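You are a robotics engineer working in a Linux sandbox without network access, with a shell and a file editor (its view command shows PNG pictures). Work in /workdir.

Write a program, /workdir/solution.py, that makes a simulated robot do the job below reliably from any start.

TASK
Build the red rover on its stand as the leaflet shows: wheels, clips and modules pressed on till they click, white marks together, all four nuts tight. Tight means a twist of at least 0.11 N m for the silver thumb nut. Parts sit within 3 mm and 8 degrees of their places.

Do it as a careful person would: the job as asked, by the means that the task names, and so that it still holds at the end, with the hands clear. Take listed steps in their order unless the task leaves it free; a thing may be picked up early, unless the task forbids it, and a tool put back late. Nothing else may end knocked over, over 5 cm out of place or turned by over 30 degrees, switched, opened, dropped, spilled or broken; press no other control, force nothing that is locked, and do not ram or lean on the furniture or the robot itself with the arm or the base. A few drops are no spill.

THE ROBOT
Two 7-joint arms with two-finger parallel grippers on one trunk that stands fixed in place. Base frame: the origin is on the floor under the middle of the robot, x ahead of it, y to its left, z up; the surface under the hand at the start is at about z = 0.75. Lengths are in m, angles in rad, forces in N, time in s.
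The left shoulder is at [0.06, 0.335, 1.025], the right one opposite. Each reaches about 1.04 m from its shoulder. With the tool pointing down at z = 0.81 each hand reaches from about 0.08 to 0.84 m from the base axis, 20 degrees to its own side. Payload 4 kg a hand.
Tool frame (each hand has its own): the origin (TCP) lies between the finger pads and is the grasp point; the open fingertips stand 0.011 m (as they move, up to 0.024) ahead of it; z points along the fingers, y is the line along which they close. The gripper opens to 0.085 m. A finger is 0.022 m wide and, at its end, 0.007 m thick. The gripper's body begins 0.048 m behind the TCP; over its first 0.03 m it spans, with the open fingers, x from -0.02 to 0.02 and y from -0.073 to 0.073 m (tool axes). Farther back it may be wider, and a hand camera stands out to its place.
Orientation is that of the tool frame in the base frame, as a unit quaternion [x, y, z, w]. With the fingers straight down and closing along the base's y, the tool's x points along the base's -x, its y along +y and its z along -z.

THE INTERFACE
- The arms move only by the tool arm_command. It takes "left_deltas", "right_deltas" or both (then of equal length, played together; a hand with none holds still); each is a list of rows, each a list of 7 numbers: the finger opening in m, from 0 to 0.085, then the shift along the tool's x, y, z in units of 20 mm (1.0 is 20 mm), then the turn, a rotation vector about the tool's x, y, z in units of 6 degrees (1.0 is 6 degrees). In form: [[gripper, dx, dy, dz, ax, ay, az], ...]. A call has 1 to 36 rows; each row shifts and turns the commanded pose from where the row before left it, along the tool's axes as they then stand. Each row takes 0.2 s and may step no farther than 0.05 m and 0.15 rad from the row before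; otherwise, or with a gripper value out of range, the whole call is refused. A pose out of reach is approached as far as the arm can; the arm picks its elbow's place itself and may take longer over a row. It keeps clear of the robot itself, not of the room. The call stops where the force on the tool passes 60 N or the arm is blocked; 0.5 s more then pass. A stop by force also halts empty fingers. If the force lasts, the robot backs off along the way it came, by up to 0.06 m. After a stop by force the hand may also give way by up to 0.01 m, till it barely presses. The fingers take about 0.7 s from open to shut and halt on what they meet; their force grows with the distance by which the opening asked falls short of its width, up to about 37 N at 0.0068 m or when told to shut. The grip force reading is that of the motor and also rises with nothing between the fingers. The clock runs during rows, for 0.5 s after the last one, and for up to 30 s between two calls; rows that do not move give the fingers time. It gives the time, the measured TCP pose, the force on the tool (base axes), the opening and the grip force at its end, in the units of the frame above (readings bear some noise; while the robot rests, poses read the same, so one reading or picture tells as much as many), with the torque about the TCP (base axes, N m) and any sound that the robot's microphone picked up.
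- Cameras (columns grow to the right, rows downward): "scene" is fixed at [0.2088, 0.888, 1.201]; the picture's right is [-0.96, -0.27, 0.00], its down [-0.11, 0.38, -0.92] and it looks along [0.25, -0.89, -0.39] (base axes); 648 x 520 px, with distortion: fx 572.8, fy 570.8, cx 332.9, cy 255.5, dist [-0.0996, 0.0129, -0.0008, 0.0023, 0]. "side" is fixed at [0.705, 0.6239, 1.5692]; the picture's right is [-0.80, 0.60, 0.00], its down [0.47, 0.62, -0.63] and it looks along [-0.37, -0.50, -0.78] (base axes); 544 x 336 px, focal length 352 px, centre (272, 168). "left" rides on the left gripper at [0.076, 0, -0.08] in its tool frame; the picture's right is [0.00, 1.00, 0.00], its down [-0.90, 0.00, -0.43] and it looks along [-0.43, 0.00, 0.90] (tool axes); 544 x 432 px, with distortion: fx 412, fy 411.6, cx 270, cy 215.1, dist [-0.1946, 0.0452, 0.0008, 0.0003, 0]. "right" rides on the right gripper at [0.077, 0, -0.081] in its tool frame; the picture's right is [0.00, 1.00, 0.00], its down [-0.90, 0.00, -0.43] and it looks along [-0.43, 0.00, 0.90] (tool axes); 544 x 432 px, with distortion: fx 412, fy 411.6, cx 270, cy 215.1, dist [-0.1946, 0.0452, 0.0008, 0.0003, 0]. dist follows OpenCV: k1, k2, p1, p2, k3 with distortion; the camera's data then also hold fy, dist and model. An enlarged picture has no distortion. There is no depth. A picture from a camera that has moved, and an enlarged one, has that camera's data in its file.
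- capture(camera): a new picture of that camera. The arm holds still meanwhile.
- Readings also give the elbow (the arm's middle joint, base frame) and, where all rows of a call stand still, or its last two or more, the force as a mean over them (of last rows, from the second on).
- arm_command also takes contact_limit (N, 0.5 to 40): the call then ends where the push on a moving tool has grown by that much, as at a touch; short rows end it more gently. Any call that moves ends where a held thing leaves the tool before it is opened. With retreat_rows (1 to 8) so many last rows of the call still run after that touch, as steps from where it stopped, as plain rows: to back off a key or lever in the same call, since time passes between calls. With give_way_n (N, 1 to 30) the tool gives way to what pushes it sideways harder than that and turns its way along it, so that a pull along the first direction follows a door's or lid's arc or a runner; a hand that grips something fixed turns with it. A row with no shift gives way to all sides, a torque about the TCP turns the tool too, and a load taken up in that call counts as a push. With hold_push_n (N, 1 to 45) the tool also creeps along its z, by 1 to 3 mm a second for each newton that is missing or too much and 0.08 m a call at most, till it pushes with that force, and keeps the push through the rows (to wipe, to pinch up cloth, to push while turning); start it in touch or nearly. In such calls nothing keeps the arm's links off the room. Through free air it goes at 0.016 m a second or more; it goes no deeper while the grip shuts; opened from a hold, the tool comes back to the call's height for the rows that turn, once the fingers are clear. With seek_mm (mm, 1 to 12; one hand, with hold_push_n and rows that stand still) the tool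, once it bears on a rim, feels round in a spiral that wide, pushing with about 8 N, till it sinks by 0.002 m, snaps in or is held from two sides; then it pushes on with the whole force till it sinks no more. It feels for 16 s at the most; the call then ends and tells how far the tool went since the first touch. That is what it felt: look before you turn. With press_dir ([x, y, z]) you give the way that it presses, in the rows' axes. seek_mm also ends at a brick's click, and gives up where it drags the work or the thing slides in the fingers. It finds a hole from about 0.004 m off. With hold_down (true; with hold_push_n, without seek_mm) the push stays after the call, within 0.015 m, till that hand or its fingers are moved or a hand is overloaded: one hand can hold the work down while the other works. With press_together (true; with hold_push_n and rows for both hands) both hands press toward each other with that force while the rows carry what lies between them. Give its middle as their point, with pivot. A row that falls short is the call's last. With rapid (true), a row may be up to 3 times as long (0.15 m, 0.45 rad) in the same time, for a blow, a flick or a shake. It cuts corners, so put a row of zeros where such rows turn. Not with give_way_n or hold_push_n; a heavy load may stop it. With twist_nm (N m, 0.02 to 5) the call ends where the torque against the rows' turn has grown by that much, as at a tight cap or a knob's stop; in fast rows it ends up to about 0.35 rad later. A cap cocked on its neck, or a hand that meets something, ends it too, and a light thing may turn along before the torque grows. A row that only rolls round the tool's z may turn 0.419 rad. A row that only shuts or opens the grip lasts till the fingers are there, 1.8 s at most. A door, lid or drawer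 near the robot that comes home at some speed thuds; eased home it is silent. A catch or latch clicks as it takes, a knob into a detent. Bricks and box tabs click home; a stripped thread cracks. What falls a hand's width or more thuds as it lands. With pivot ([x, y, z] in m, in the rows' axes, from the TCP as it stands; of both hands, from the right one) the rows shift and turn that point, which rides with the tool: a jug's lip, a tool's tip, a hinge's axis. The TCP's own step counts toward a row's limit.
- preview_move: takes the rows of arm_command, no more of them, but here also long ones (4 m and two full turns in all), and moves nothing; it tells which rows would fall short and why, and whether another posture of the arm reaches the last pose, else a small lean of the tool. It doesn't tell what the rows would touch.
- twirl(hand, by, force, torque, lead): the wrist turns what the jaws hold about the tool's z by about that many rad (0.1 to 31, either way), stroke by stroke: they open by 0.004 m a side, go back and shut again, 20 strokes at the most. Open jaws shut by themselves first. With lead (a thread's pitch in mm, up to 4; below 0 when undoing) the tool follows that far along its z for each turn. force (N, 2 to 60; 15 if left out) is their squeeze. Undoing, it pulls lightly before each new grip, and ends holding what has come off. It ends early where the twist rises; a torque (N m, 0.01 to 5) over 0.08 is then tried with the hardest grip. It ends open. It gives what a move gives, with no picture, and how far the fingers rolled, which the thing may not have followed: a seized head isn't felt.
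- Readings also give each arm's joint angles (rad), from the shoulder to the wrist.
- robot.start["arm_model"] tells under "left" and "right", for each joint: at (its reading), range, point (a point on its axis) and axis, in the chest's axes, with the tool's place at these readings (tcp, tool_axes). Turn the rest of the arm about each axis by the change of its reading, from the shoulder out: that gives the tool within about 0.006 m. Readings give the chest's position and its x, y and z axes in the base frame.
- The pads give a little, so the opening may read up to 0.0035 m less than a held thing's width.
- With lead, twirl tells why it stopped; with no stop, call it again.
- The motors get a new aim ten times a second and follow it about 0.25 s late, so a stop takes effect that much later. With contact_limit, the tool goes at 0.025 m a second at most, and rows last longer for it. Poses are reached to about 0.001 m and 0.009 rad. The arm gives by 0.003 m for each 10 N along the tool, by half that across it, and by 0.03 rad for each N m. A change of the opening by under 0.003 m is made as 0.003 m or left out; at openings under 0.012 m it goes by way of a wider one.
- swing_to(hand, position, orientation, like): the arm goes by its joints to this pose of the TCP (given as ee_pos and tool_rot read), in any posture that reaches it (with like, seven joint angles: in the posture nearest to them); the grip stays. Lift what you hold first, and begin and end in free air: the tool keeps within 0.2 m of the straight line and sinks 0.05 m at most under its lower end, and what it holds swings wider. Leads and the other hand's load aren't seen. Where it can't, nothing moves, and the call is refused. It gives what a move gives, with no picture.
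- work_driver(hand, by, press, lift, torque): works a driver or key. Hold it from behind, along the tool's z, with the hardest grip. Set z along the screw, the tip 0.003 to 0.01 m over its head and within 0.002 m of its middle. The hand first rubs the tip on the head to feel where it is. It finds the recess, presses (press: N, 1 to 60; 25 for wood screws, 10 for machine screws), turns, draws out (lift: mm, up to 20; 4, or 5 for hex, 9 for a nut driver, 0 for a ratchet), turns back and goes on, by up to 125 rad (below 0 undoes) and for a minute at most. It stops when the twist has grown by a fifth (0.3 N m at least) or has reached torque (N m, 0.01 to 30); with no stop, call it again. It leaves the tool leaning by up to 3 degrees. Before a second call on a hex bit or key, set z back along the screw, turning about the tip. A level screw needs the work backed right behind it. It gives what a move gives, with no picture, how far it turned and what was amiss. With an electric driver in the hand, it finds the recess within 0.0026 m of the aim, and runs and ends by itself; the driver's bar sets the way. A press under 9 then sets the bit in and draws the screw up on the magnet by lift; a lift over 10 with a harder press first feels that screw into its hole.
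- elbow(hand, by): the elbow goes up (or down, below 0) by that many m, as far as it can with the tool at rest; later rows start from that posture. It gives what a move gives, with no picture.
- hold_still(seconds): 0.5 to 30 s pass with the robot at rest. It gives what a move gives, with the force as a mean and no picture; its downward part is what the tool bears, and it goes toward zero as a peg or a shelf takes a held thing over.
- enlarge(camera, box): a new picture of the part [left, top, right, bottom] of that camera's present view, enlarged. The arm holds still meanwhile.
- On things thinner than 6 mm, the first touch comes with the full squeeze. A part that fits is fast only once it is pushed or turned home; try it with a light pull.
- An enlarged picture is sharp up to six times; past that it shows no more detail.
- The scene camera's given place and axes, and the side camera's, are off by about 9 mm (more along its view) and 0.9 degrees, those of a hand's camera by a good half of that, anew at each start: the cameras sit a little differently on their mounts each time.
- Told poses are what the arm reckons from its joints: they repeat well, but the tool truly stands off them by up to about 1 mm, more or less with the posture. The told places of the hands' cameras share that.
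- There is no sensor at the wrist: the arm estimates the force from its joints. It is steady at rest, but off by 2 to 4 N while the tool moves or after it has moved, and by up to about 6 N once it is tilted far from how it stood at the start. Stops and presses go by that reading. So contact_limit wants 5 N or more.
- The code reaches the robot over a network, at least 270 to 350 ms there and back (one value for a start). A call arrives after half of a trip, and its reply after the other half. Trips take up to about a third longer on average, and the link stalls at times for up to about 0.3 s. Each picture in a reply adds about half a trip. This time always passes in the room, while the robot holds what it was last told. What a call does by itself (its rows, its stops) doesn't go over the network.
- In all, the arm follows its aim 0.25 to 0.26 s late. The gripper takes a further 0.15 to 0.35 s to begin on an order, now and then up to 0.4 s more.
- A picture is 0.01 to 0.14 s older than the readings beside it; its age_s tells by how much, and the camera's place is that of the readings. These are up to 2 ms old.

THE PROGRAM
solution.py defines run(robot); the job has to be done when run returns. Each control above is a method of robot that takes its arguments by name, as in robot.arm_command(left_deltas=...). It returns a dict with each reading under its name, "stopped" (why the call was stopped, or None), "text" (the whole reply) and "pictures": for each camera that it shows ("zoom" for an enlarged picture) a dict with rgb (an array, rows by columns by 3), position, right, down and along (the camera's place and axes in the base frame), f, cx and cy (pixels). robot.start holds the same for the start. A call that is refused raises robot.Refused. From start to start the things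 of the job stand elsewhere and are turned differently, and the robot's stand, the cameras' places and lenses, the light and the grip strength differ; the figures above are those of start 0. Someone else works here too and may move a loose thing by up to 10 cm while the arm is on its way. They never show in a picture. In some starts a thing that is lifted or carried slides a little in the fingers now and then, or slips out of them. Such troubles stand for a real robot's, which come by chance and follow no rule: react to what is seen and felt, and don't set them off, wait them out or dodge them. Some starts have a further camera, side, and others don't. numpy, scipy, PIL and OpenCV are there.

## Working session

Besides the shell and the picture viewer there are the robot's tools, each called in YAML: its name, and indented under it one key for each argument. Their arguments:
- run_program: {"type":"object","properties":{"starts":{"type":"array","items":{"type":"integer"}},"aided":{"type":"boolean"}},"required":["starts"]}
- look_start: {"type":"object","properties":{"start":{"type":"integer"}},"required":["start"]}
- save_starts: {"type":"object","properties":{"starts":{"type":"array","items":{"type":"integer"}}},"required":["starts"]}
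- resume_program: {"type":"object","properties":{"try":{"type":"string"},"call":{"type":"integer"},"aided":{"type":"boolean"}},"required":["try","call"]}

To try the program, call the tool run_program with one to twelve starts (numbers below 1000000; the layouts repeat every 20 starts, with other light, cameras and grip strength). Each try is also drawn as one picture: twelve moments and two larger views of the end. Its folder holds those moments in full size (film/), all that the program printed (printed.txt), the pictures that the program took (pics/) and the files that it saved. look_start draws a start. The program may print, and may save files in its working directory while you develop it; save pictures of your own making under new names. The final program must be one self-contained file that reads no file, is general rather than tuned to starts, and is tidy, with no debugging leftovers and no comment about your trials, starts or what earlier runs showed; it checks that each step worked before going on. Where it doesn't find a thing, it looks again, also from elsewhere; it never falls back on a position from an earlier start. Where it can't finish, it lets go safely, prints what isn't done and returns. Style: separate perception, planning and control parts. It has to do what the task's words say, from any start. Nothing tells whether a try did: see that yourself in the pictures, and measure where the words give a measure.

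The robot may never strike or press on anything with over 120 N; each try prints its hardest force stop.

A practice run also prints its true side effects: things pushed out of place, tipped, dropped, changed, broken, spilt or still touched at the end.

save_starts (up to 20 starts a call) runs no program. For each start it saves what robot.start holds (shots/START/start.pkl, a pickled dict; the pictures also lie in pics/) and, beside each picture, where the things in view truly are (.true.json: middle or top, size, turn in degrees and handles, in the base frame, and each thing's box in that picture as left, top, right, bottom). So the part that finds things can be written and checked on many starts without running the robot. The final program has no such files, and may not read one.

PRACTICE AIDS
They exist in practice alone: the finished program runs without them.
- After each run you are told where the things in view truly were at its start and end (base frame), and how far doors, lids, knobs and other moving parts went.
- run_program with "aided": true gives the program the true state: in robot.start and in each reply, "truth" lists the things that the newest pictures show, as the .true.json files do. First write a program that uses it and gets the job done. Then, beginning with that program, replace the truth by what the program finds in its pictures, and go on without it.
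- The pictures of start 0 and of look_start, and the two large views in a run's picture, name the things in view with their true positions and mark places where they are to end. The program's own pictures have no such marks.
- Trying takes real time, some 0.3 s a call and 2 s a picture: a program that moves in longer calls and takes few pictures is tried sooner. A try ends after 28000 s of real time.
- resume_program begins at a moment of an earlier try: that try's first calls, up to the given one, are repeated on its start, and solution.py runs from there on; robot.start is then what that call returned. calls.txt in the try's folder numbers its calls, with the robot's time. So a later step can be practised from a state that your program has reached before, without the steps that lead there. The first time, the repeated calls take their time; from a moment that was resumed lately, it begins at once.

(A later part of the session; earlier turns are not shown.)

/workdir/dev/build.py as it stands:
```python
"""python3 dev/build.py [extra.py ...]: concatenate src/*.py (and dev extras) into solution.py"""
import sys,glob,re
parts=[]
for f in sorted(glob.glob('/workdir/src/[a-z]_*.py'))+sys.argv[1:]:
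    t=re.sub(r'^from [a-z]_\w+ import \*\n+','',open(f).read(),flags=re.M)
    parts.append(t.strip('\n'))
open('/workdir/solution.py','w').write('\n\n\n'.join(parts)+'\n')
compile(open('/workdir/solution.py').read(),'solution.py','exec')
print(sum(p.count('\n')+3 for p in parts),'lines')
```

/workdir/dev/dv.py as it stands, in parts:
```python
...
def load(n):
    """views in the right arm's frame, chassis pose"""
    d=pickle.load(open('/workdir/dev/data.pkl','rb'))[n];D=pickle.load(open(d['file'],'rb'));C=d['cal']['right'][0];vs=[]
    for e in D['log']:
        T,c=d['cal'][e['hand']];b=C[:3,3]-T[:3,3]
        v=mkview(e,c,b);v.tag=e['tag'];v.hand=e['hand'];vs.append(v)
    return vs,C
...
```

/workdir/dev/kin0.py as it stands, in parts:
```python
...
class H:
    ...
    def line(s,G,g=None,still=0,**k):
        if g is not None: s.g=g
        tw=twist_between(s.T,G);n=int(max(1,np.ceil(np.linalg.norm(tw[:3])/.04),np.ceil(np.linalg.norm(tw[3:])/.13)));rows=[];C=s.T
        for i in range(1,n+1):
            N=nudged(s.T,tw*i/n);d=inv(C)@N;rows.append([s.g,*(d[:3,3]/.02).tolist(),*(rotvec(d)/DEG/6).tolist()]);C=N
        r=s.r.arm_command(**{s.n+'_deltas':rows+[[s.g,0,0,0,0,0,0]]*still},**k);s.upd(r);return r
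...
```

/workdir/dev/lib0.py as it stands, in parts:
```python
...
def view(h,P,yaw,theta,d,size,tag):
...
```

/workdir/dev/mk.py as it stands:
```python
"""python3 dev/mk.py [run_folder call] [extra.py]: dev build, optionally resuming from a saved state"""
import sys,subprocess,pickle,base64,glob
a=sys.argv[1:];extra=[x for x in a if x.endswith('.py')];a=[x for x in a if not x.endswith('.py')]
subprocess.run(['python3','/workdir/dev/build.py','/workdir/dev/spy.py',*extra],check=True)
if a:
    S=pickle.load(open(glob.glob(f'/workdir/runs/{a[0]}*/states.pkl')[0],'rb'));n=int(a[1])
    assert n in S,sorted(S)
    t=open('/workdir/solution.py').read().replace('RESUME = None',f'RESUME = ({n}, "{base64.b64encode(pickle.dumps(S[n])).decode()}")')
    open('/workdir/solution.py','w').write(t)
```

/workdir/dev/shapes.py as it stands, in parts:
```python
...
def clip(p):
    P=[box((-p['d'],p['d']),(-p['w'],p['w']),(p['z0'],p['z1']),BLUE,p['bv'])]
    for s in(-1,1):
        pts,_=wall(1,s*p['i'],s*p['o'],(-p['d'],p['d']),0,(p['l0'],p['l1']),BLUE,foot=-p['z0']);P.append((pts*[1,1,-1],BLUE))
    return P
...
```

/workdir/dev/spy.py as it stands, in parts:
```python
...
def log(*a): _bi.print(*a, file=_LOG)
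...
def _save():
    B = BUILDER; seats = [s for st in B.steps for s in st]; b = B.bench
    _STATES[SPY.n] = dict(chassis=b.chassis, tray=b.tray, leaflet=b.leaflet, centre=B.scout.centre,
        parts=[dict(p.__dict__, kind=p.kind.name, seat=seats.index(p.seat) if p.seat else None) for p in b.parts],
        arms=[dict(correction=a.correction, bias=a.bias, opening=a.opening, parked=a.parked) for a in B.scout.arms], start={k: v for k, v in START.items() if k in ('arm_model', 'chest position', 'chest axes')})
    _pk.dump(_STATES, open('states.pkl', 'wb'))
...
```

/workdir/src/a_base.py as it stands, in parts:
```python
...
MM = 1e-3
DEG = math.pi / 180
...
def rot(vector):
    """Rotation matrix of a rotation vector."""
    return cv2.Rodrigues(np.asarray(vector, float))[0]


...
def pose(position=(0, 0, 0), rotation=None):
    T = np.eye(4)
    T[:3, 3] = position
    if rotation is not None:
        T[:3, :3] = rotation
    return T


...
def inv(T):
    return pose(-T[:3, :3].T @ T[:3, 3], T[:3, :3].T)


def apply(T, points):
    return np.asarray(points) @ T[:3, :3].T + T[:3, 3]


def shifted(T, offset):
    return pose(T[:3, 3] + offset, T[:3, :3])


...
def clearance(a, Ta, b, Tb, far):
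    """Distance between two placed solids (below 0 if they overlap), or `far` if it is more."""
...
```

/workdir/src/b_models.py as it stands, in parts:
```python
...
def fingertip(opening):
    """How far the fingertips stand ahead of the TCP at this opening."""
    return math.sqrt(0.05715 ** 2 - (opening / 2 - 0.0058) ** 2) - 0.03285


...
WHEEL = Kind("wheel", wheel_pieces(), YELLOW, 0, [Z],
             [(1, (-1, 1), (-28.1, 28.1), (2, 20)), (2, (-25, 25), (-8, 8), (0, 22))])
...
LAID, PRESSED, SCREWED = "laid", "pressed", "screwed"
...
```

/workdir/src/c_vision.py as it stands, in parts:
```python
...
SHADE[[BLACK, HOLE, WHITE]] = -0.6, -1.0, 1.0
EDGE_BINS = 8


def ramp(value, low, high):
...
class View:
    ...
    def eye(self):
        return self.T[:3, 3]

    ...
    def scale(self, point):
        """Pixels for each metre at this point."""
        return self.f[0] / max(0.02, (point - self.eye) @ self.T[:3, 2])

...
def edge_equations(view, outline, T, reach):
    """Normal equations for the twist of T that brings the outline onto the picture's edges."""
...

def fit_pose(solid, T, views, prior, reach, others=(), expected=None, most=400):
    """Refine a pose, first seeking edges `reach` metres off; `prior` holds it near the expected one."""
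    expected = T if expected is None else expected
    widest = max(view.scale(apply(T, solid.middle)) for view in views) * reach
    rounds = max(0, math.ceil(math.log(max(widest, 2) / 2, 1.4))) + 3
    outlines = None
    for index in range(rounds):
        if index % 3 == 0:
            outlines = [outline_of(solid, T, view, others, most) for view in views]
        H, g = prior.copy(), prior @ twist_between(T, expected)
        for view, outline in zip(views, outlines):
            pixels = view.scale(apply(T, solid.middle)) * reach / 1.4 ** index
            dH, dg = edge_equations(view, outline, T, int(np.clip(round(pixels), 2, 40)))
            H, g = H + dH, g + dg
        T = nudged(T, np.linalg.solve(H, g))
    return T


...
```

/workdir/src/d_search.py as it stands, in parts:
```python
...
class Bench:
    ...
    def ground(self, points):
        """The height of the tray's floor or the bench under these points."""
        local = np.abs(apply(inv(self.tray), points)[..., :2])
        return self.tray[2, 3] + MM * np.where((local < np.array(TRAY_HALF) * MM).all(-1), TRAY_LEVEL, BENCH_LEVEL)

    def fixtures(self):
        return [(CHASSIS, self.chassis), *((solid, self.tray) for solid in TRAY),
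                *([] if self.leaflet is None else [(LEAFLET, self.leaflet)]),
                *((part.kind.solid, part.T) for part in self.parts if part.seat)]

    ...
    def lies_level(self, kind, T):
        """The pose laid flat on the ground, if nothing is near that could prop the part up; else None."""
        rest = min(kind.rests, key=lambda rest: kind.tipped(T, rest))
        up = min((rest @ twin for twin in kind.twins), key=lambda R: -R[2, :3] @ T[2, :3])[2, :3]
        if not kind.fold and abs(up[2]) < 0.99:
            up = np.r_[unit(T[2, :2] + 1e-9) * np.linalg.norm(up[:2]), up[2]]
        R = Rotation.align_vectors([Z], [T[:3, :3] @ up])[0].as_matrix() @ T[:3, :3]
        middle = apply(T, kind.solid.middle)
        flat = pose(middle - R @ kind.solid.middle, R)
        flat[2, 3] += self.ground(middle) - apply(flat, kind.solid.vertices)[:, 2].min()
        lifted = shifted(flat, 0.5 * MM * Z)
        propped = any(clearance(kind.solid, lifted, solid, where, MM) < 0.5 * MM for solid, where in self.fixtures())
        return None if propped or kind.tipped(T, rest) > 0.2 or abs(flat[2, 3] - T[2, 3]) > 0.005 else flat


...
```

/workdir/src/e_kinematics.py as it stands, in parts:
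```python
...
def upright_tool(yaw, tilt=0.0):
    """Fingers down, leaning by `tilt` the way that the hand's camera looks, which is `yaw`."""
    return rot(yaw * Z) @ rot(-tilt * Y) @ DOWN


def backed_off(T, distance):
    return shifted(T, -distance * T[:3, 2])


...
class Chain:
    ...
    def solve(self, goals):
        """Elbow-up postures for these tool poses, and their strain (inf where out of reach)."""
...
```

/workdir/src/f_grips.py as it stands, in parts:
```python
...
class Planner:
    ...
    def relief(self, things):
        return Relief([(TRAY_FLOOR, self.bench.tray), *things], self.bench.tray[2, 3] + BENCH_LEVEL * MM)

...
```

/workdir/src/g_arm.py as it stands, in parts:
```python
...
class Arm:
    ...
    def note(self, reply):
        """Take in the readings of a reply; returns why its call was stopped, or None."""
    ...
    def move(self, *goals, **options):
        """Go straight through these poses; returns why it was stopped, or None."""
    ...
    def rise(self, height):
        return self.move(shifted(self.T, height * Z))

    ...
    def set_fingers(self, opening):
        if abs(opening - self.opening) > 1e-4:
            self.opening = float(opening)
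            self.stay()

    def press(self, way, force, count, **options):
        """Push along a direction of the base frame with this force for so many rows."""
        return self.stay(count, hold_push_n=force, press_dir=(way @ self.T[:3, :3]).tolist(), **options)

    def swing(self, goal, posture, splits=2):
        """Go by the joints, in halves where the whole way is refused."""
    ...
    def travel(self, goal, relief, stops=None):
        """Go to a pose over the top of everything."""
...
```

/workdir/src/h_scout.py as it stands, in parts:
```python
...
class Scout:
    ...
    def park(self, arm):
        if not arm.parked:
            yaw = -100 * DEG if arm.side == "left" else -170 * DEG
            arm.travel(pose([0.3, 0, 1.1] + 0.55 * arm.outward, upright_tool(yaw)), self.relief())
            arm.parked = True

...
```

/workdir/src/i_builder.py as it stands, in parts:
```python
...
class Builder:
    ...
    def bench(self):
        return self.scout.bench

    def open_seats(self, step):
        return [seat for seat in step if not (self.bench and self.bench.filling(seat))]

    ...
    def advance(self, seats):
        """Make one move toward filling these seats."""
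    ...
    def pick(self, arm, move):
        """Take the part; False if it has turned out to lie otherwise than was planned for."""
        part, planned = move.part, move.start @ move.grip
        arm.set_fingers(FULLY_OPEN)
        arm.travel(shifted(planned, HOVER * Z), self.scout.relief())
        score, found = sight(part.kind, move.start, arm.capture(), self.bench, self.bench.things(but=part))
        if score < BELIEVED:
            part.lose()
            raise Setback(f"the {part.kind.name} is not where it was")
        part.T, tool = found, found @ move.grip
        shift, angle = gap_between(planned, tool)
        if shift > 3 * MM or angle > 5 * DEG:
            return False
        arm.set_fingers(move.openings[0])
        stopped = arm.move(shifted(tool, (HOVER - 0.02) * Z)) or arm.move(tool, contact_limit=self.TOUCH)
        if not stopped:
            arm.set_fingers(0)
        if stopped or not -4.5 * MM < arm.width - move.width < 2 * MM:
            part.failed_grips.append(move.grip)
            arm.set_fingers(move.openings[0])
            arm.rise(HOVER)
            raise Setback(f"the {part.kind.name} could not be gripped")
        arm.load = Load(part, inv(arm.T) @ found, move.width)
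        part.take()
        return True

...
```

View /workdir/view/a.png

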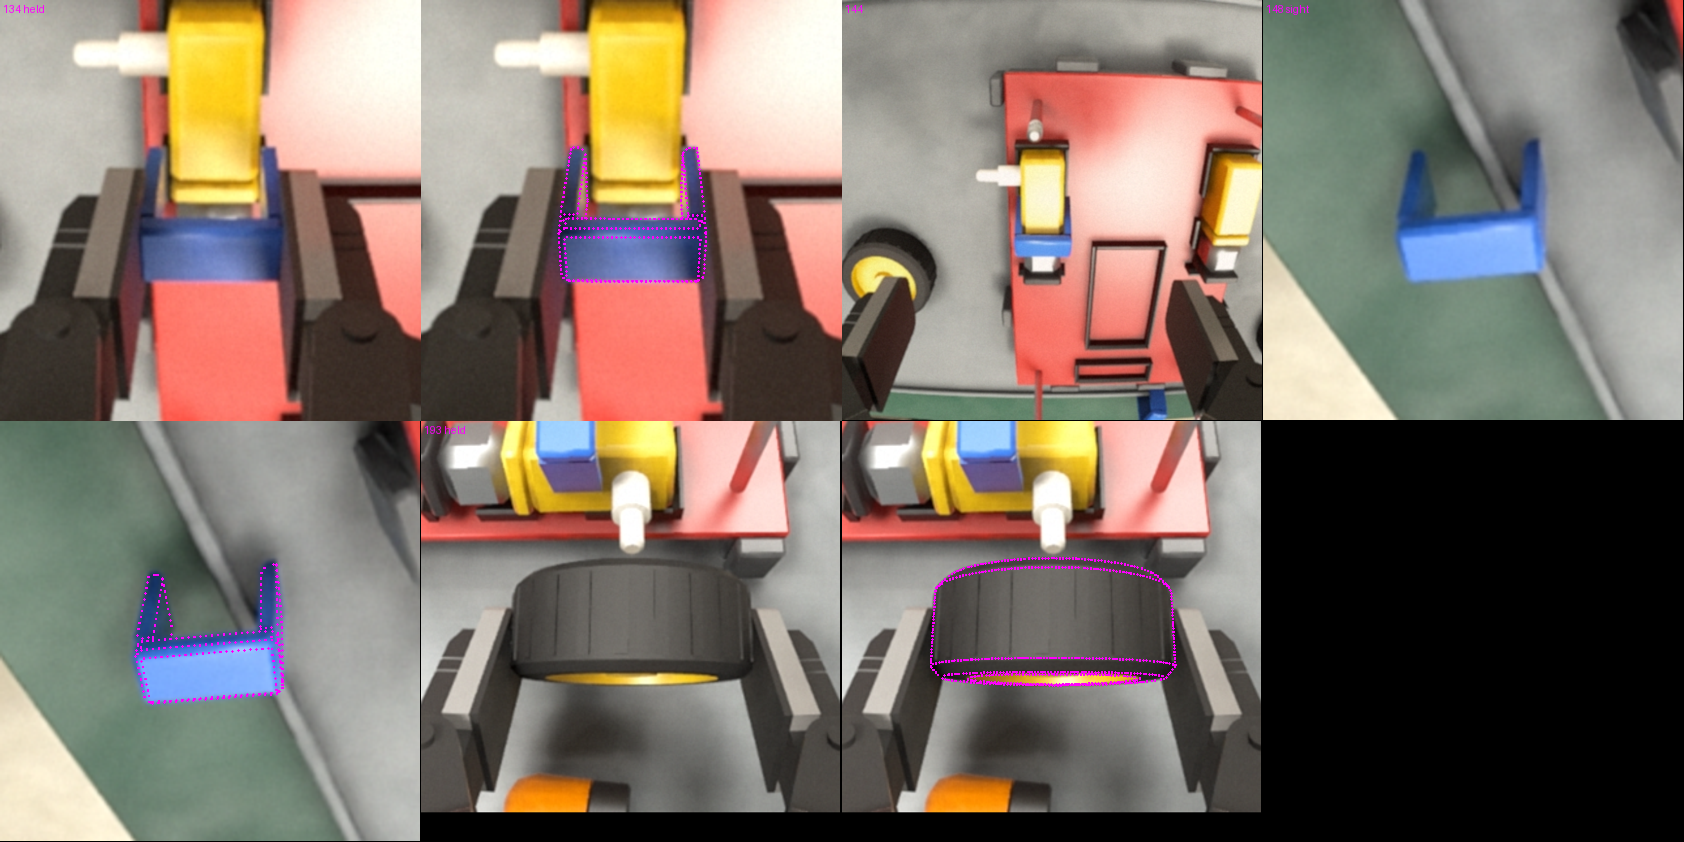

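```bash
cd /workdir; python3 - <<'E'
import re
p='src/d_search.py';t=open(p).read()
t=t.replace("""        propped = any(clearance(kind.solid, lifted, solid, where, MM) < 0.5 * MM for solid, where in self.fixtures())
""","""        propped = np.ptp(self.ground(apply(flat, kind.solid.vertices))) > 0 or any(
            clearance(kind.solid, lifted, solid, where, MM) < 0.5 * MM for solid, where in self.fixtures())
""")
open(p,'w').write(t)
p='src/i_builder.py';t=open(p).read()
t=t.replace("if shift > 3 * MM or angle > 5 * DEG:","if shift > 5 * MM or angle > 10 * DEG:")
open(p,'w').write(t)
E
cat > dev/x2.py <<'E'
def _fit(self, arm, seat, tool, way):
    def missing(): return (tool[:3, 3] - arm.T[:3, 3]) @ way
    def show(a=arm):
        log('   TEXT', repr(a.reply['text'])[:1500]); log('   missing %.1f' % (missing() / MM), 'off', (arm.T[:3,3]-tool[:3,3])/MM)
    arm.move(shifted(tool, 1.5 * MM * way), contact_limit=10 if seat.fixing != SCREWED else 6)
    show()
    log('   keys', list(arm.reply))
    holder = None
    if seat.kind is WHEEL:
        holder = next(a for a in self.scout.arms if a is not arm)
        holder.set_fingers(0)
        point = apply(self.bench.chassis, [-0.055, 0, 0])
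        yaw = -90 * DEG if holder.side == 'left' else 90 * DEG
        cands = []
        for R in [rot(-holder.outward[1] * 25 * DEG * X) @ upright_tool(y * DEG) for y in (0, -180)]:
            T = backed_off(pose(point, R), fingertip(0) + 0.004)
            cands.append((holder.chain.solve(T)[1][0], len(cands), T))
        T = min(cands)[2]; log('   holder', [c[0] for c in cands])
        holder.travel(shifted(T, 0.09 * Z), self.scout.relief())
        holder.move(shifted(T, 0.015 * Z)); holder.move(shifted(T, -0.005 * Z), contact_limit=8)
        holder.press(-Z, 40, 8, hold_down=True); show(holder)
    if seat.fixing == PRESSED:
        arm.press(way, 45 if holder is None else 38, 8, seek_mm=3); show()
        arm.note(self.robot.hold_still(seconds=1)); show()
        load, arm.load = arm.load, None
        arm.set_fingers(load.width + 0.008); show()
        arm.swing(arm.T.copy(), arm.q); show()
        arm.load = load
        if holder:
            holder.note(self.robot.hold_still(seconds=.5)); show(holder)
            holder.rise(0.09); self.scout.park(holder)
    elif seat.fixing == SCREWED:
        for _ in range(3):
            load, arm.load = arm.load, None
            arm.note(self.robot.twirl(hand=arm.side, by=31, force=15, torque=0.2, lead=1.0)); show()
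            arm.load = load
            if "twist" in arm.reply["text"]: break
Builder.fit = _fit
Builder.SETBACKS_ALLOWED = 1
def _build(self, f=Builder.build):
    self.steps_all = self.steps
    for step in self.steps[:4]:
        while self.open_seats(step): self.advance(self.open_seats(step))
    _save()
Builder.build = _build
E
python3 dev/mk.py 012 119 dev/x2.py
```

```text
2134 lines
```

resume_program:
  try: "012_start0"
  call: 119

```text
start 0: the program ran to its end; ended at 542 s after 73 calls; force stops 0; side effects: rv chassis is still touched; rv wheel0 is still touched; picture: runs/013_start0/film.png
truly, at the start (base frame, m): gear motor middle [0.303, 0.011, 0.77], turned 82.0 degrees; gear motor middle [0.539, 0.11, 0.775], turned -70.0 degrees; rover battery middle [0.465, 0.185, 0.766], turned 180.0 degrees; deck spacer middle [0.505, 0.408, 0.771], turned -57.0 degrees; deck spacer middle [0.396, 0.436, 0.771], turned -84.0 degrees; deck spacer middle [0.469, 0.256, 0.776], turned 40.0 degrees; deck spacer middle [0.478, 0.294, 0.776], turned 83.0 degrees; rover deck middle [0.557, -0.402, 0.777], turned 80.0 degrees; drive wheel middle [0.384, -0.17, 0.766], turned -70.0 degrees; drive wheel middle [0.441, 0.11, 0.766], turned 32.0 degrees; motor clip middle [0.317, -0.204, 0.766], turned -105.0 degrees; motor clip middle [0.316, -0.07, 0.766], turned -104.0 degrees; silver thumb nut middle [0.635, 0.33, 0.757], turned -138.0 degrees; silver thumb nut middle [0.496, 0.359, 0.762], turned -88.0 degrees; silver thumb nut middle [0.661, 0.243, 0.757], turned 122.0 degrees; silver thumb nut middle [0.359, 0.296, 0.762], turned -14.0 degrees
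truly, at the end (base frame, m): gear motor middle [0.494, -0.085, 0.792], turned 180.0 degrees; gear motor middle [0.494, 0.027, 0.792], turned 180.0 degrees; rover battery middle [0.465, 0.185, 0.766], turned 180.0 degrees; deck spacer middle [0.505, 0.408, 0.771], turned -57.0 degrees; deck spacer middle [0.396, 0.436, 0.771], turned -84.0 degrees; deck spacer middle [0.469, 0.256, 0.776], turned 40.0 degrees; deck spacer middle [0.478, 0.294, 0.776], turned 83.0 degrees; rover deck middle [0.557, -0.402, 0.777], turned 80.0 degrees; drive wheel middle [0.515, -0.107, 0.792], turned 1.0 degrees; drive wheel middle [0.441, 0.11, 0.766], turned 32.0 degrees; motor clip middle [0.496, 0.016, 0.795], turned 0.0 degrees; motor clip middle [0.496, -0.075, 0.796], turned 180.0 degrees; silver thumb nut middle [0.635, 0.33, 0.757], turned -138.0 degrees; silver thumb nut middle [0.496, 0.359, 0.762], turned -88.0 degrees; silver thumb nut middle [0.661, 0.243, 0.757], turned 122.0 degrees; silver thumb nut middle [0.359, 0.296, 0.762], turned -14.0 degrees
CRASH  return _wrapit(obj, method, *args, **kwds)
    result = getattr(arr, method)(*args, **kwds)
numpy._core._exceptions._UFuncOutputCastingError: Cannot cast ufunc 'multiply' output from dtype('float64') to dtype('bool') with casting rule 'same_kind'
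```

```bash
cd /workdir; cat runs/013_start0/log.txt | sed -E "s/left_joint angles.*left_elbow//; s/right_joint angles.*chest axes: \[\[[^a-z]*\]\]//" | cut -c1-700 | grep -v '^      err' | sed -n 1,140p
```

```text
=== clip seat [-36. -46.   0.] L cost 1.5 w26 open[37.6 33.6] 12>0 from [ 319.6 -205.   752.7] to [496.1  15.1 780.2] (1s)
121 swing R t392 p[ 300.5 -550.3 1100.4] F[ 1.7  0.4 -0.4] w84.8 g0   
122 swing L t398 p[ 310.8 -203.1  863.1] F[ 0.7 -1.1  0.5] w84.8 g0   
124 captu L pic1   
   sight clip 0.62 [  0.3   0.3  -0.2  -7.3  17.4 -12. ]
125 arm_c L x1 op38 d[0. 0. 0.] t402 p[ 311.2 -202.8  863.1] F[ 0.7 -1.3  0.5] w38.0 g0   
126 arm_c L x1 op38 d[-0.9  4.  19.6] t403 p[ 311.9 -201.5  843.2] F[-0.4 -1.7  0.1] w38.0 g0   
127 arm_c L x2 op38 d[ 0.1 11.  54. ] t406 p[ 311.4 -202.1  787.3] F[ 0.7 -1.2  0.5] w38.0 g0 {'contact_limit': 8}  
128 arm_c L x1 op0 d[0. 0. 0.] t407 p[ 311.4 -202.   787.5] F[ 0.2 -0.9  0.3] w25.6 g37   
129 arm_c L x2 op0 d[  0.3  -9.9 -49. ] t409 p[ 311.6 -201.7  838.4] F[ 0.3 -1.8 -1.2] w25.6 g37   
130 swing L t413 p[495.1  15.2 877.5] F[ 0.4 -1.  -1.1] w25.6 g37   
132 captu L pic2   
   held clip 0.59 tool axes [-0.5  0.2  0.6  8.1  3.1 -3. ]
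   seat [ 0.6  0.1  0.8 -0.3 -0.3 -2. ]
133 arm_c L x2 op0 d[ 1.2 -0.9 33.7] t416 p[496.4  15.8 843.5] F[ 0.8 -1.2 -0.3] w25.6 g37   
135 captu L pic3   
   held clip 0.60 tool axes [-0.7  0.   0.7  0.3 -6.3  2. ]
   seat [ 0.1 -0.2  0.3  0.5  0.2 -0.6]
136 arm_c L x1 op0 d[ 0.6 -0.1 -0.8] t419 p[497.4  16.1 843.9] F[ 0.6 -1.  -0.5] w25.6 g37   
137 arm_c L x1 op0 d[-0.5  0.1 27.1] t422 p[497.1  16.2 822.6] F[ 0.2 -1.1  0.3] w25.6 g36 {'contact_limit': 10} stopped in row 1 (left hand): the force on the tool changed by as much as was asked; the commanded pose now lies on the row's line, as far along as the tool got stopped in row 1 (left hand): the force on the tool changed by as much as was asked; the commanded pose now lies on the row's line, as far along as the tool got
   TEXT "clock: 421.5\nleft_ee_pos: [0.4971, 0.0162, 0.8226]\nleft_tool_rot: [1.0, -0.005, 0.005, 0.005]\nleft_wrist_force: [0.2, -1.1, 0.3]\nleft_ft_torque: [0.23, 0.22, -0.18]\nleft_grip_width: 0.0256\nleft_grip_force: 36.3\n: [0.298, 0.165, 1.33]\nright_ee_pos: [0.3006, -0.5503, 1.1002]\nright_tool_rot: [0.996, 0.086, 0.002, 0.001]\nright_wrist_force: [0.5, -0.2, 0.6]\nright_ft_torque: [0.02, 0.28, -0.05]\nright_grip_width: 0.0848\nright_grip_force: 0.2\n\nstopped in row 1 (left hand): the force on the tool changed by as much as was asked; the commanded pose now lies on the row's line, as far along as the tool got"
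   missing 4.3 off [0.2 0.3 4.3]
   keys ['stopped', 'text', 'clock', 'left_ee_pos', 'left_tool_rot', 'left_wrist_force', 'left_ft_torque', 'left_grip_width', 'left_grip_force', '', 'right_ee_pos', 'right_tool_rot', 'right_wrist_force', 'right_ft_torque', 'right_grip_width', 'right_grip_force', 'right_joint angles', 'right_elbow', "left joints allow a turn about the tool's z of", 'chest position', 'chest axes', 'stopped in row 1 (left hand)', 'pictures']
138 arm_c L x8 op0 d[0. 0. 0.] t428 p[495.   16.3 816.8] F[ 1.8 -1.7 -0.9] w25.6 g37 {'hold_push_n': 45, 'press_dir': [-0.01, -0.01, 1.0], 'seek_mm': 3} stopped in row 8 (left hand): it sank and bears again, or is held from two sides; the commanded pose is now the measured one the left tool went since the first touch: [-0.0022, 0.0001, -0.0057] / heard: snap / stopped in row 8 (left hand): it sank and bears again, or is held from two sides; the commanded pose is now the measured one
   TEXT "clock: 428.0\nleft_ee_pos: [0.495, 0.0163, 0.8168]\nleft_tool_rot: [1.0, -0.003, 0.003, 0.003]\nleft_wrist_force: [1.8, -1.7, -0.9]\nleft_mean force: [-0.25, -0.17, 11.41]\nleft_ft_torque: [0.41, 0.19, 0.01]\nleft_grip_width: 0.0256\nleft_grip_force: 36.7\n: [0.2991, 0.1631, 1.3282]\nright_ee_pos: [0.3008, -0.5503, 1.1002]\nright_tool_rot: [0.996, 0.086, 0.002, 0.001]\nright_wrist_force: [0.4, -0.5, 0.4]\nright_mean force: [0.46, -0.31, 0.58]\nright_ft_torque: [0.01, 0.29, -0.04]\nright_grip_width: 0.0848\nright_grip_force: 0.1\n\nheard: snap\nstopped in row 8 (left hand): it sank and bears again, or is held from two sides; the commanded pose is now the measured one"
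   missing -1.5 off [-1.9  0.4 -1.5]
   TEXT 'clock: 429.9\nleft_ee_pos: [0.495, 0.0162, 0.8168]\nleft_tool_rot: [1.0, -0.003, 0.003, 0.004]\nleft_wrist_force: [1.5, -0.9, -0.2]\nleft_mean force: [1.51, -0.95, -0.27]\nleft_ft_torque: [0.46, 0.22, 0.0]\nleft_grip_width: 0.0256\nleft_grip_force: 36.3\n: [0.2991, 0.1631, 1.3282]\nright_ee_pos: [0.3007, -0.5502, 1.1002]\nright_tool_rot: [0.996, 0.086, 0.002, 0.001]\nright_wrist_force: [0.2, -0.3, 0.4]\nright_mean force: [0.24, -0.41, 0.43]\nright_ft_torque: [-0.02, 0.26, -0.06]\nright_grip_width: 0.0848\nright_grip_force: 0.0\n'
   missing -1.5 off [-1.9  0.3 -1.5]
140 arm_c L x1 op34 d[0. 0. 0.] t431 p[494.9  16.2 816.8] F[ 0.6 -1.6 -0.9] w33.5 g0   
   TEXT "clock: 431.4\nleft_ee_pos: [0.4949, 0.0162, 0.8168]\nleft_tool_rot: [1.0, -0.003, 0.003, 0.004]\nleft_wrist_force: [0.6, -1.6, -0.9]\nleft_mean force: [0.87, -1.41, -0.68]\nleft_ft_torque: [0.25, 0.09, -0.04]\nleft_grip_width: 0.0335\nleft_grip_force: 0.1\n: [0.2991, 0.1631, 1.3282]\nright_ee_pos: [0.3006, -0.5503, 1.1002]\nright_tool_rot: [0.996, 0.086, 0.002, 0.001]\nright_wrist_force: [0.2, -0.4, 0.4]\nright_mean force: [0.24, -0.4, 0.43]\nright_ft_torque: [-0.02, 0.28, -0.06]\nright_grip_width: 0.0848\nright_grip_force: 0.0\n"
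   missing -1.5 off [-2.   0.3 -1.5]
141 swing L t432 p[495.   16.1 816.8] F[ 0.6 -1.6 -0.8] w33.5 g0   
   TEXT 'clock: 432.5\nleft_ee_pos: [0.495, 0.0161, 0.8168]\nleft_tool_rot: [1.0, -0.003, 0.003, 0.004]\nleft_wrist_force: [0.6, -1.6, -0.8]\nleft_ft_torque: [0.24, 0.08, -0.06]\nleft_grip_width: 0.0335\nleft_grip_force: 0.0\n: [0.2991, 0.1631, 1.3282]\nright_ee_pos: [0.3006, -0.5503, 1.1002]\nright_tool_rot: [0.996, 0.086, 0.002, 0.001]\nright_wrist_force: [0.3, -0.4, 0.4]\nright_ft_torque: [0.0, 0.29, -0.04]\nright_grip_width: 0.0848\nright_grip_force: 0.1\n'
   missing -1.5 off [-1.9  0.2 -1.5]
142 arm_c L x2 op34 d[  0.5   0.6 -75. ] t434 p[495.1  15.9 891.9] F[-0.2 -1.1 -0.1] w33.5 g0   
143 arm_c L x1 op85 d[0. 0. 0.] t436 p[495.3  15.9 891.4] F[-0.1 -1.1  0. ] w85.3 g0   
145 captu L pic4   
##    inspect (0.41622464196322634, 0.9696969696969697) [-0.6  0.1  0.3  0.1 -5.   3.7]
=== clip seat [-36.  46.   0.] R cost 1.4 w26 open[37.6 33.6] 20v>15v from [317.8 -72.3 751.7] to [496.1 -76.9 780.2] (0s)
146 swing L t442 p[ 298.5  550.8 1099. ] F[ 0.5 -1.8  0.8] w85.3 g0   
147 swing R t447 p[311.3 -66.9 863.8] F[ 3.1 -0.5  0.6] w84.8 g0   
149 captu R pic5   
   sight clip 0.69 [ 0.5  0.7 -0.   6.6 14.  90.2]
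150 arm_c R x1 op38 d[0. 0. 0.] t451 p[311.6 -67.  864.1] F[ 3.1 -0.4  0.6] w37.6 g0   
151 arm_c R x1 op38 d[ 5.6 -3.5 18.8] t452 p[312.2 -67.4 844. ] F[ 1.2 -0.6  1. ] w37.6 g0   
152 arm_c R x2 op38 d[ 15.  -10.3  51.7] t455 p[311.7 -67.  789.3] F[ 1.9 -1.4  1.2] w37.6 g0 {'contact_limit': 8}  
153 arm_c R x1 op0 d[0. 0. 0.] t457 p[311.9 -66.8 789.8] F[ 1.7 -1.2  1.1] w26.0 g37   
154 arm_c R x3 op0 d[-27.   18.5 -94.5] t458 p[311.6 -66.7 889.6] F[ 0.2  1.4 -2.3] w26.0 g37   
155 swing R t461 p[499.2 -77.3 890. ] F[-0.3 -0.8  0.6] w26.0 g37   
156 arm_c R x1 op0 d[ 1.6 -0.5  9.4] t462 p[497.3 -76.4 880.3] F[ 0.  -1.2  0.9] w26.0 g37   
158 captu R pic6   
   held clip 0.59 tool axes [ 0.  -0.   0.  -5.4 26.8 -1. ]
   seat [-0.1  0.4  0.4 -0.  -0.5  2.7]
159 arm_c R x2 op0 d[11.   0.1 33.1] t465 p[499.7 -76.4 845.8] F[-1.1  0.7  0.7] w26.0 g37   
161 captu R pic7   
   held clip 0.56 tool axes [  0.3   0.2  -0.6 -10.2 -24.3  -4.5]
   seat [-0.3 -0.2  0.   0.3 -0.7  0.7]
162 arm_c R x1 op0 d[-1.7  0.4 -0.2] t468 p[497.9 -76.9 846.3] F[ 0.5 -0.9  0.1] w26.0 g37   
163 arm_c R x1 op0 d[ 6.9  0.2 27.9] t470 p[497.4 -76.4 820.2] F[-1.8 -1.1  8. ] w26.0 g37 {'contact_limit': 10}  
   TEXT "clock: 470.3\nleft_ee_pos: [0.2989, 0.5505, 1.0992]\nleft_tool_rot: [0.767, 0.642, 0.001, 0.0]\nleft_wrist_force: [-0.2, -0.5, 0.3]\nleft_ft_torque: [0.0, -0.11, -0.25]\nleft_grip_width: 0.0853\nleft_grip_force: 0.0\n: [0.0668, 0.3419, 1.4453]\nright_ee_pos: [0.4974, -0.0764, 0.8202]\nright_tool_rot: [0.991, 0.001, -0.13, -0.008]\nright_wrist_force: [-1.8, -1.1, 8.0]\nright_ft_torque: [0.03, -0.02, 0.04]\nright_grip_width: 0.026\nright_grip_force: 37.0\n"
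   missing 1.2 off [-0.1  0.5  1.2]
   keys ['stopped', 'text', 'clock', 'left_ee_pos', 'left_tool_rot', 'left_wrist_force', 'left_ft_torque', 'left_grip_width', 'left_grip_force', '', 'right_ee_pos', 'right_tool_rot', 'right_wrist_force', 'right_ft_torque', 'right_grip_width', 'right_grip_force', 'right_joint angles', 'right_elbow', "right joints allow a turn about the tool's z of", 'chest position', 'chest axes', 'pictures']
164 arm_c R x8 op0 d[0. 0. 0.] t487 p[498.  -76.5 820. ] F[ 0.1 -0.5  8. ] w26.0 g37 {'hold_push_n': 45, 'press_dir': [0.26, 0.02, 0.97], 'seek_mm': 3}  the right tool went since the first touch: [0.0006, 0.0, 0.0]
   TEXT "clock: 487.4\nleft_ee_pos: [0.2989, 0.5505, 1.0991]\nleft_tool_rot: [0.767, 0.642, 0.001, 0.0]\nleft_wrist_force: [0.0, -0.6, 0.1]\nleft_mean force: [-0.21, -0.51, 0.15]\nleft_ft_torque: [0.01, -0.09, -0.25]\nleft_grip_width: 0.0853\nleft_grip_force: 0.1\n: [0.0668, 0.3419, 1.4453]\nright_ee_pos: [0.498, -0.0765, 0.82]\nright_tool_rot: [0.991, -0.008, -0.131, -0.013]\nright_wrist_force: [0.1, -0.5, 8.0]\nright_mean force: [-0.39, -2.29, 8.73]\nright_ft_torque: [-0.03, 0.4, 0.06]\nright_grip_width: 0.026\nright_grip_force: 37.0\n"
   missing 1.0 off [0.5 0.4 1. ]
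   TEXT 'clock: 489.2\nleft_ee_pos: [0.2988, 0.5505, 1.0992]\nleft_tool_rot: [0.767, 0.642, 0.001, 0.0]\nleft_wrist_force: [-0.1, -0.6, 0.1]\nleft_mean force: [-0.08, -0.58, 0.07]\nleft_ft_torque: [0.03, -0.11, -0.24]\nleft_grip_width: 0.0853\nleft_grip_force: 0.1\n: [0.0668, 0.3419, 1.4453]\nright_ee_pos: [0.498, -0.0765, 0.82]\nright_tool_rot: [0.991, -0.008, -0.131, -0.013]\nright_wrist_force: [0.0, -0.6, 8.1]\nright_mean force: [0.08, -0.56, 8.08]\nright_ft_torque: [-0.01, 0.41, 0.06]\nright_grip_width: 0.026\nright_grip_force: 36.6\n'
   missing 1.0 off [0.5 0.4 1. ]
166 arm_c R x1 op34 d[0. 0. 0.] t491 p[497.8 -76.8 820. ] F[1.4 0.  1.6] w33.5 g0   
   TEXT "clock: 491.1\nleft_ee_pos: [0.299, 0.5505, 1.0991]\nleft_tool_rot: [0.767, 0.642, 0.001, 0.0]\nleft_wrist_force: [-0.2, -0.7, 0.1]\nleft_mean force: [-0.11, -0.57, 0.07]\nleft_ft_torque: [0.05, -0.14, -0.27]\nleft_grip_width: 0.0853\nleft_grip_force: 0.0\n: [0.0668, 0.3419, 1.4453]\nright_ee_pos: [0.4978, -0.0768, 0.82]\nright_tool_rot: [0.991, -0.009, -0.131, -0.013]\nright_wrist_force: [1.4, 0.0, 1.6]\nright_mean force: [1.35, 0.03, 1.86]\nright_ft_torque: [0.02, 0.31, 0.05]\nright_grip_width: 0.0335\nright_grip_force: 0.0\n"
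   missing 1.0 off [0.3 0.1 1. ]
167 swing R t492 p[497.9 -76.7 820.1] F[1.3 0.1 1.6] w33.5 g0   
   TEXT 'clock: 492.2\nleft_ee_pos: [0.299, 0.5505, 1.0991]\nleft_tool_rot: [0.767, 0.642, 0.001, 0.0]\nleft_wrist_force: [0.0, -0.5, 0.1]\nleft_ft_torque: [0.01, -0.09, -0.25]\nleft_grip_width: 0.0853\nleft_grip_force: 0.0\n: [0.0668, 0.3419, 1.4453]\nright_ee_pos: [0.4979, -0.0767, 0.8201]\nright_tool_rot: [0.991, -0.009, -0.13, -0.013]\nright_wrist_force: [1.3, 0.1, 1.6]\nright_ft_torque: [0.01, 0.3, 0.07]\nright_grip_width: 0.0335\nright_grip_force: 0.0\n'
   missing 1.1 off [0.4 0.2 1.1]
168 arm_c R x2 op34 d[-19.4  -1.8 -72.4] t493 p[498.3 -76.7 895.3] F[ 0.1  0.6 -0.5] w33.5 g0   
169 arm_c R x1 op85 d[0. 0. 0.] t495 p[498.3 -76.6 895.2] F[0.2 0.7 0.2] w85.3 g0   
171 captu R pic8   
##    inspect (0.6205243917852643, 0.9560439560439561) [ 0.7  0.3  0.5 -1.9  6.5  5.4]
=== wheel seat [-55.   66.   11.2] R cost 1.7 w56 open[68.2 64.2] 45v>45^ from [ 383.7 -171.   754.5] to [514.9 -97.9 792.4] (1s)
172 swing R t500 p[ 388.6 -179.3  855.6] F[1.7 1.6 0.3] w85.3 g0   
174 captu R pic9   
   sight wheel 0.78 [  0.7  -0.1   0.6  -0.6  -0.4 -11.3]
175 arm_c R x1 op68 d[0. 0. 0.] t504 p[ 388.6 -179.1  855.5] F[1.7 1.8 0.3] w68.4 g0   
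176 arm_c R x1 op68 d[13.9 -0.6 12.9] t505 p[ 388.6 -179.2  836.8] F[ 1.3 -0.3  0.3] w68.4 g0   
177 arm_c R x2 op68 d[39.8 -0.7 38.4] t508 p[ 391.  -179.7  781.6] F[ 2.3 -1.4  1.9] w68.4 g0 {'contact_limit': 8}  
178 arm_c R x1 op0 d[0. 0. 0.] t510 p[ 391.  -179.8  782.1] F[ 2.2 -1.5  2.2] w56.0 g36   
179 arm_c R x2 op0 d[-52.7  -0.4 -53.4] t512 p[ 391.3 -180.   857.3] F[ 1.  -0.8  1.7] w56.0 g36   
180 swing R t522 p[ 513.3 -138.7  856.8] F[0.4 0.8 0.6] w56.0 g37   
181 arm_c R x1 op0 d[-13.5   0.3  12.9] t523 p[ 513.6 -139.2  838.3] F[-0.2  0.3  0.7] w56.0 g36   
183 captu R pic10   
   held wheel 0.64 tool axes [-0.3 -1.   0.4  1.1  5.1 -1.2]
   seat [ 0.2  1.2  0.3 -0.1 -0.3  0.5]
184 arm_c R x2 op0 d[-23.7   1.1  25.2] t527 p[ 515.  -137.7  803.7] F[ 2.8 -0.4  1.2] w56.0 g36   
186 captu R pic11   
   held wheel 0.63 tool axes [ 0.1 -0.1 -0.   0.3  2.2 -0.6]
   seat [-0.3  0.5 -0.2 -0.3 -0.8  0.9]
187 arm_c R x1 op0 d[11.4 -0.3 11.1] t530 p[ 515.  -123.9  803.9] F[ 1.8 -5.   1.6] w56.0 g37 {'contact_limit': 10}  
   TEXT "clock: 530.1\nleft_ee_pos: [0.2988, 0.5505, 1.0991]\nleft_tool_rot: [0.767, 0.642, 0.001, 0.001]\nleft_wrist_force: [0.4, -1.0, -0.2]\nleft_ft_torque: [0.15, 0.07, -0.13]\nleft_grip_width: 0.0853\nleft_grip_force: 0.0\n: [0.0669, 0.342, 1.445]\nright_ee_pos: [0.515, -0.1239, 0.8039]\nright_tool_rot: [0.655, 0.652, 0.272, -0.268]\nright_wrist_force: [1.8, -5.0, 1.6]\nright_ft_torque: [-0.16, 0.34, 0.37]\nright_grip_width: 0.056\nright_grip_force: 36.6\n"
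   missing 0.6 off [ 0.4 -0.6  0.1]
   keys ['stopped', 'text', 'clock', 'left_ee_pos', 'left_tool_rot', 'left_wrist_force', 'left_ft_torque', 'left_grip_width', 'left_grip_force', '', 'right_ee_pos', 'right_tool_rot', 'right_wrist_force', 'right_ft_torque', 'right_grip_width', 'right_grip_force', 'right_joint angles', 'right_elbow', "right joints allow a turn about the tool's z of", 'chest position', 'chest axes', 'pictures']
188 arm_c L x1 op0 d[0. 0. 0.] t533 p[ 298.7  550.1 1099.2] F[ 0.5 -0.9 -0.2] w0.0 g30   
   holder [np.float64(inf), np.float64(0.0003925417715502098)]
189 swing L t537 p[514.2 -19.1 894.5] F[ 0.1  0.1 -0.9] w0.0 g30   
190 arm_c L x2 op0 d[ -0.4 -31.9  67.4] t538 p[513.9 -18.3 821.1] F[-0.6 -1.9  0. ] w0.0 g30   
191 arm_c L x1 op0 d[ 0.  -9.  19.1] t540 p[513.1 -18.6 803.5] F[-2.4  0.3  5.2] w0.0 g30 {'contact_limit': 8}  
Traceback (most recent call last):
  File "solution.py", line 2080, in run
    try: _run(SPY)
         ~~~~^^^^^
  File "solution.py", line 1988, in run
    builder.build()
    ~~~~~~~~~~~~~^^
  File "solution.py", line 2130, in _build
    while self.open_seats(step): self.advance(self.open_seats(step))
                                 ~~~~~~~~~~~~^^^^^^^^^^^^^^^^^^^^^^^
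  File "solution.py", line 1883, in advance
    self.place(arm, move)
    ~~~~~~~~~~^^^^^^^^^^^
  File "solution.py", line 1928, in place
    self.fit(arm, seat, tool, way)
    ~~~~~~~~^^^^^^^^^^^^^^^^^^^^^^
  File "solution.py", line 2108, in _fit
    holder.press(-Z, 40, 8, hold_down=True); show(holder)
    ~~~~~~~~~~~~^^^^^^^^^^^^^^^^^^^^^^^^^^^
  File "solution.py", line 1687, in press
    return self.stay(count, hold_push_n=force, press_dir=(way @ self.T[:3, :3]).tolist(), **options)
           ~~~~~~~~~^^^^^^^^^^^^^^^^^^^^^^^^^^^^^^^^^^^^^^^^^^^^^^^^^^^^^^^^^^^^^^^^^^^^^^^^^^^^^^^^
  File "solution.py", line 1678, in stay
    return self.play([[self.opening, 0, 0, 0, 0, 0, 0]] * count, **options)
           ~~~~~~~~~^^^^^^^^^^^^^^^^^^^^^^^^^^^^^^^^^^^^^^^^^^^^^^^^^^^^^^^
  File "solution.py", line 1662, in play
    return self.note(self.robot.arm_command(**{f"{self.side}_deltas": rows}, **options))
                     ~~~~~~~~~~~~~~~~~~~~~~^^^^^^^^^^^^^^^^^^^^^^^^^^^^^^^^^^^^^^^^^^^^
  File "solution.py", line 2014, in call
    opts = {a: (np.round(b, 2).tolist()) for a, b in k.items() if a not in ('hand', 'camera', 'position', 'orientation', 'like') and 'deltas' not in a}
                ~~~~~~~~^^^^^^
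```

```bash
cd /workdir
python3 - <<'E'
p='src/c_vision.py';t=open(p).read()
t=t.replace('''def fit_pose(solid, T, views, prior, reach, others=(), expected=None, most=400):
    """Refine a pose, first seeking edges `reach` metres off; `prior` holds it near the expected one."""
    expected = T if expected is None else expected
    widest = max(view.scale(apply(T, solid.middle)) for view in views) * reach
    rounds = max(0, math.ceil(math.log(max(widest, 2) / 2, 1.4))) + 3
    outlines = None
''','''def range_doubt(view, point):
    """The covariance that goes with judging the range of a thing by its size in one picture."""
    ray = np.r_[point - view.eye, 0, 0, 0]
    return np.outer(ray, ray) * RANGE_ERROR ** 2 / 4


def fit_pose(solid, T, views, prior, reach, others=(), expected=None, most=400):
    """Refine a pose, first seeking edges `reach` metres off; `prior` holds it near the expected one."""
    expected = T if expected is None else expected
    widest = max(view.scale(apply(T, solid.middle)) for view in views) * reach
    rounds = max(0, math.ceil(math.log(max(widest, 2) / 2, 1.4))) + 3
    doubts = [range_doubt(view, apply(T, solid.middle)) for view in views]
    outlines = None
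''')
t=t.replace('''        for view, outline in zip(views, outlines):
            pixels = view.scale(apply(T, solid.middle)) * reach / 1.4 ** index
            dH, dg = edge_equations(view, outline, T, int(np.clip(round(pixels), 2, 40)))
            H, g = H + dH, g + dg
''','''        for view, outline, doubt in zip(views, outlines, doubts):
            pixels = view.scale(apply(T, solid.middle)) * reach / 1.4 ** index
            dH, dg = edge_equations(view, outline, T, int(np.clip(round(pixels), 2, 40)))
            softened = np.linalg.inv(np.eye(6) + dH @ doubt)
            H, g = H + softened @ dH, g + softened @ dg
''')
t=t.replace("EDGE_BINS = 8\n","EDGE_BINS = 8\nRANGE_ERROR = 0.01\n")
open(p,'w').write(t)
E
```

```text
(no output)
```

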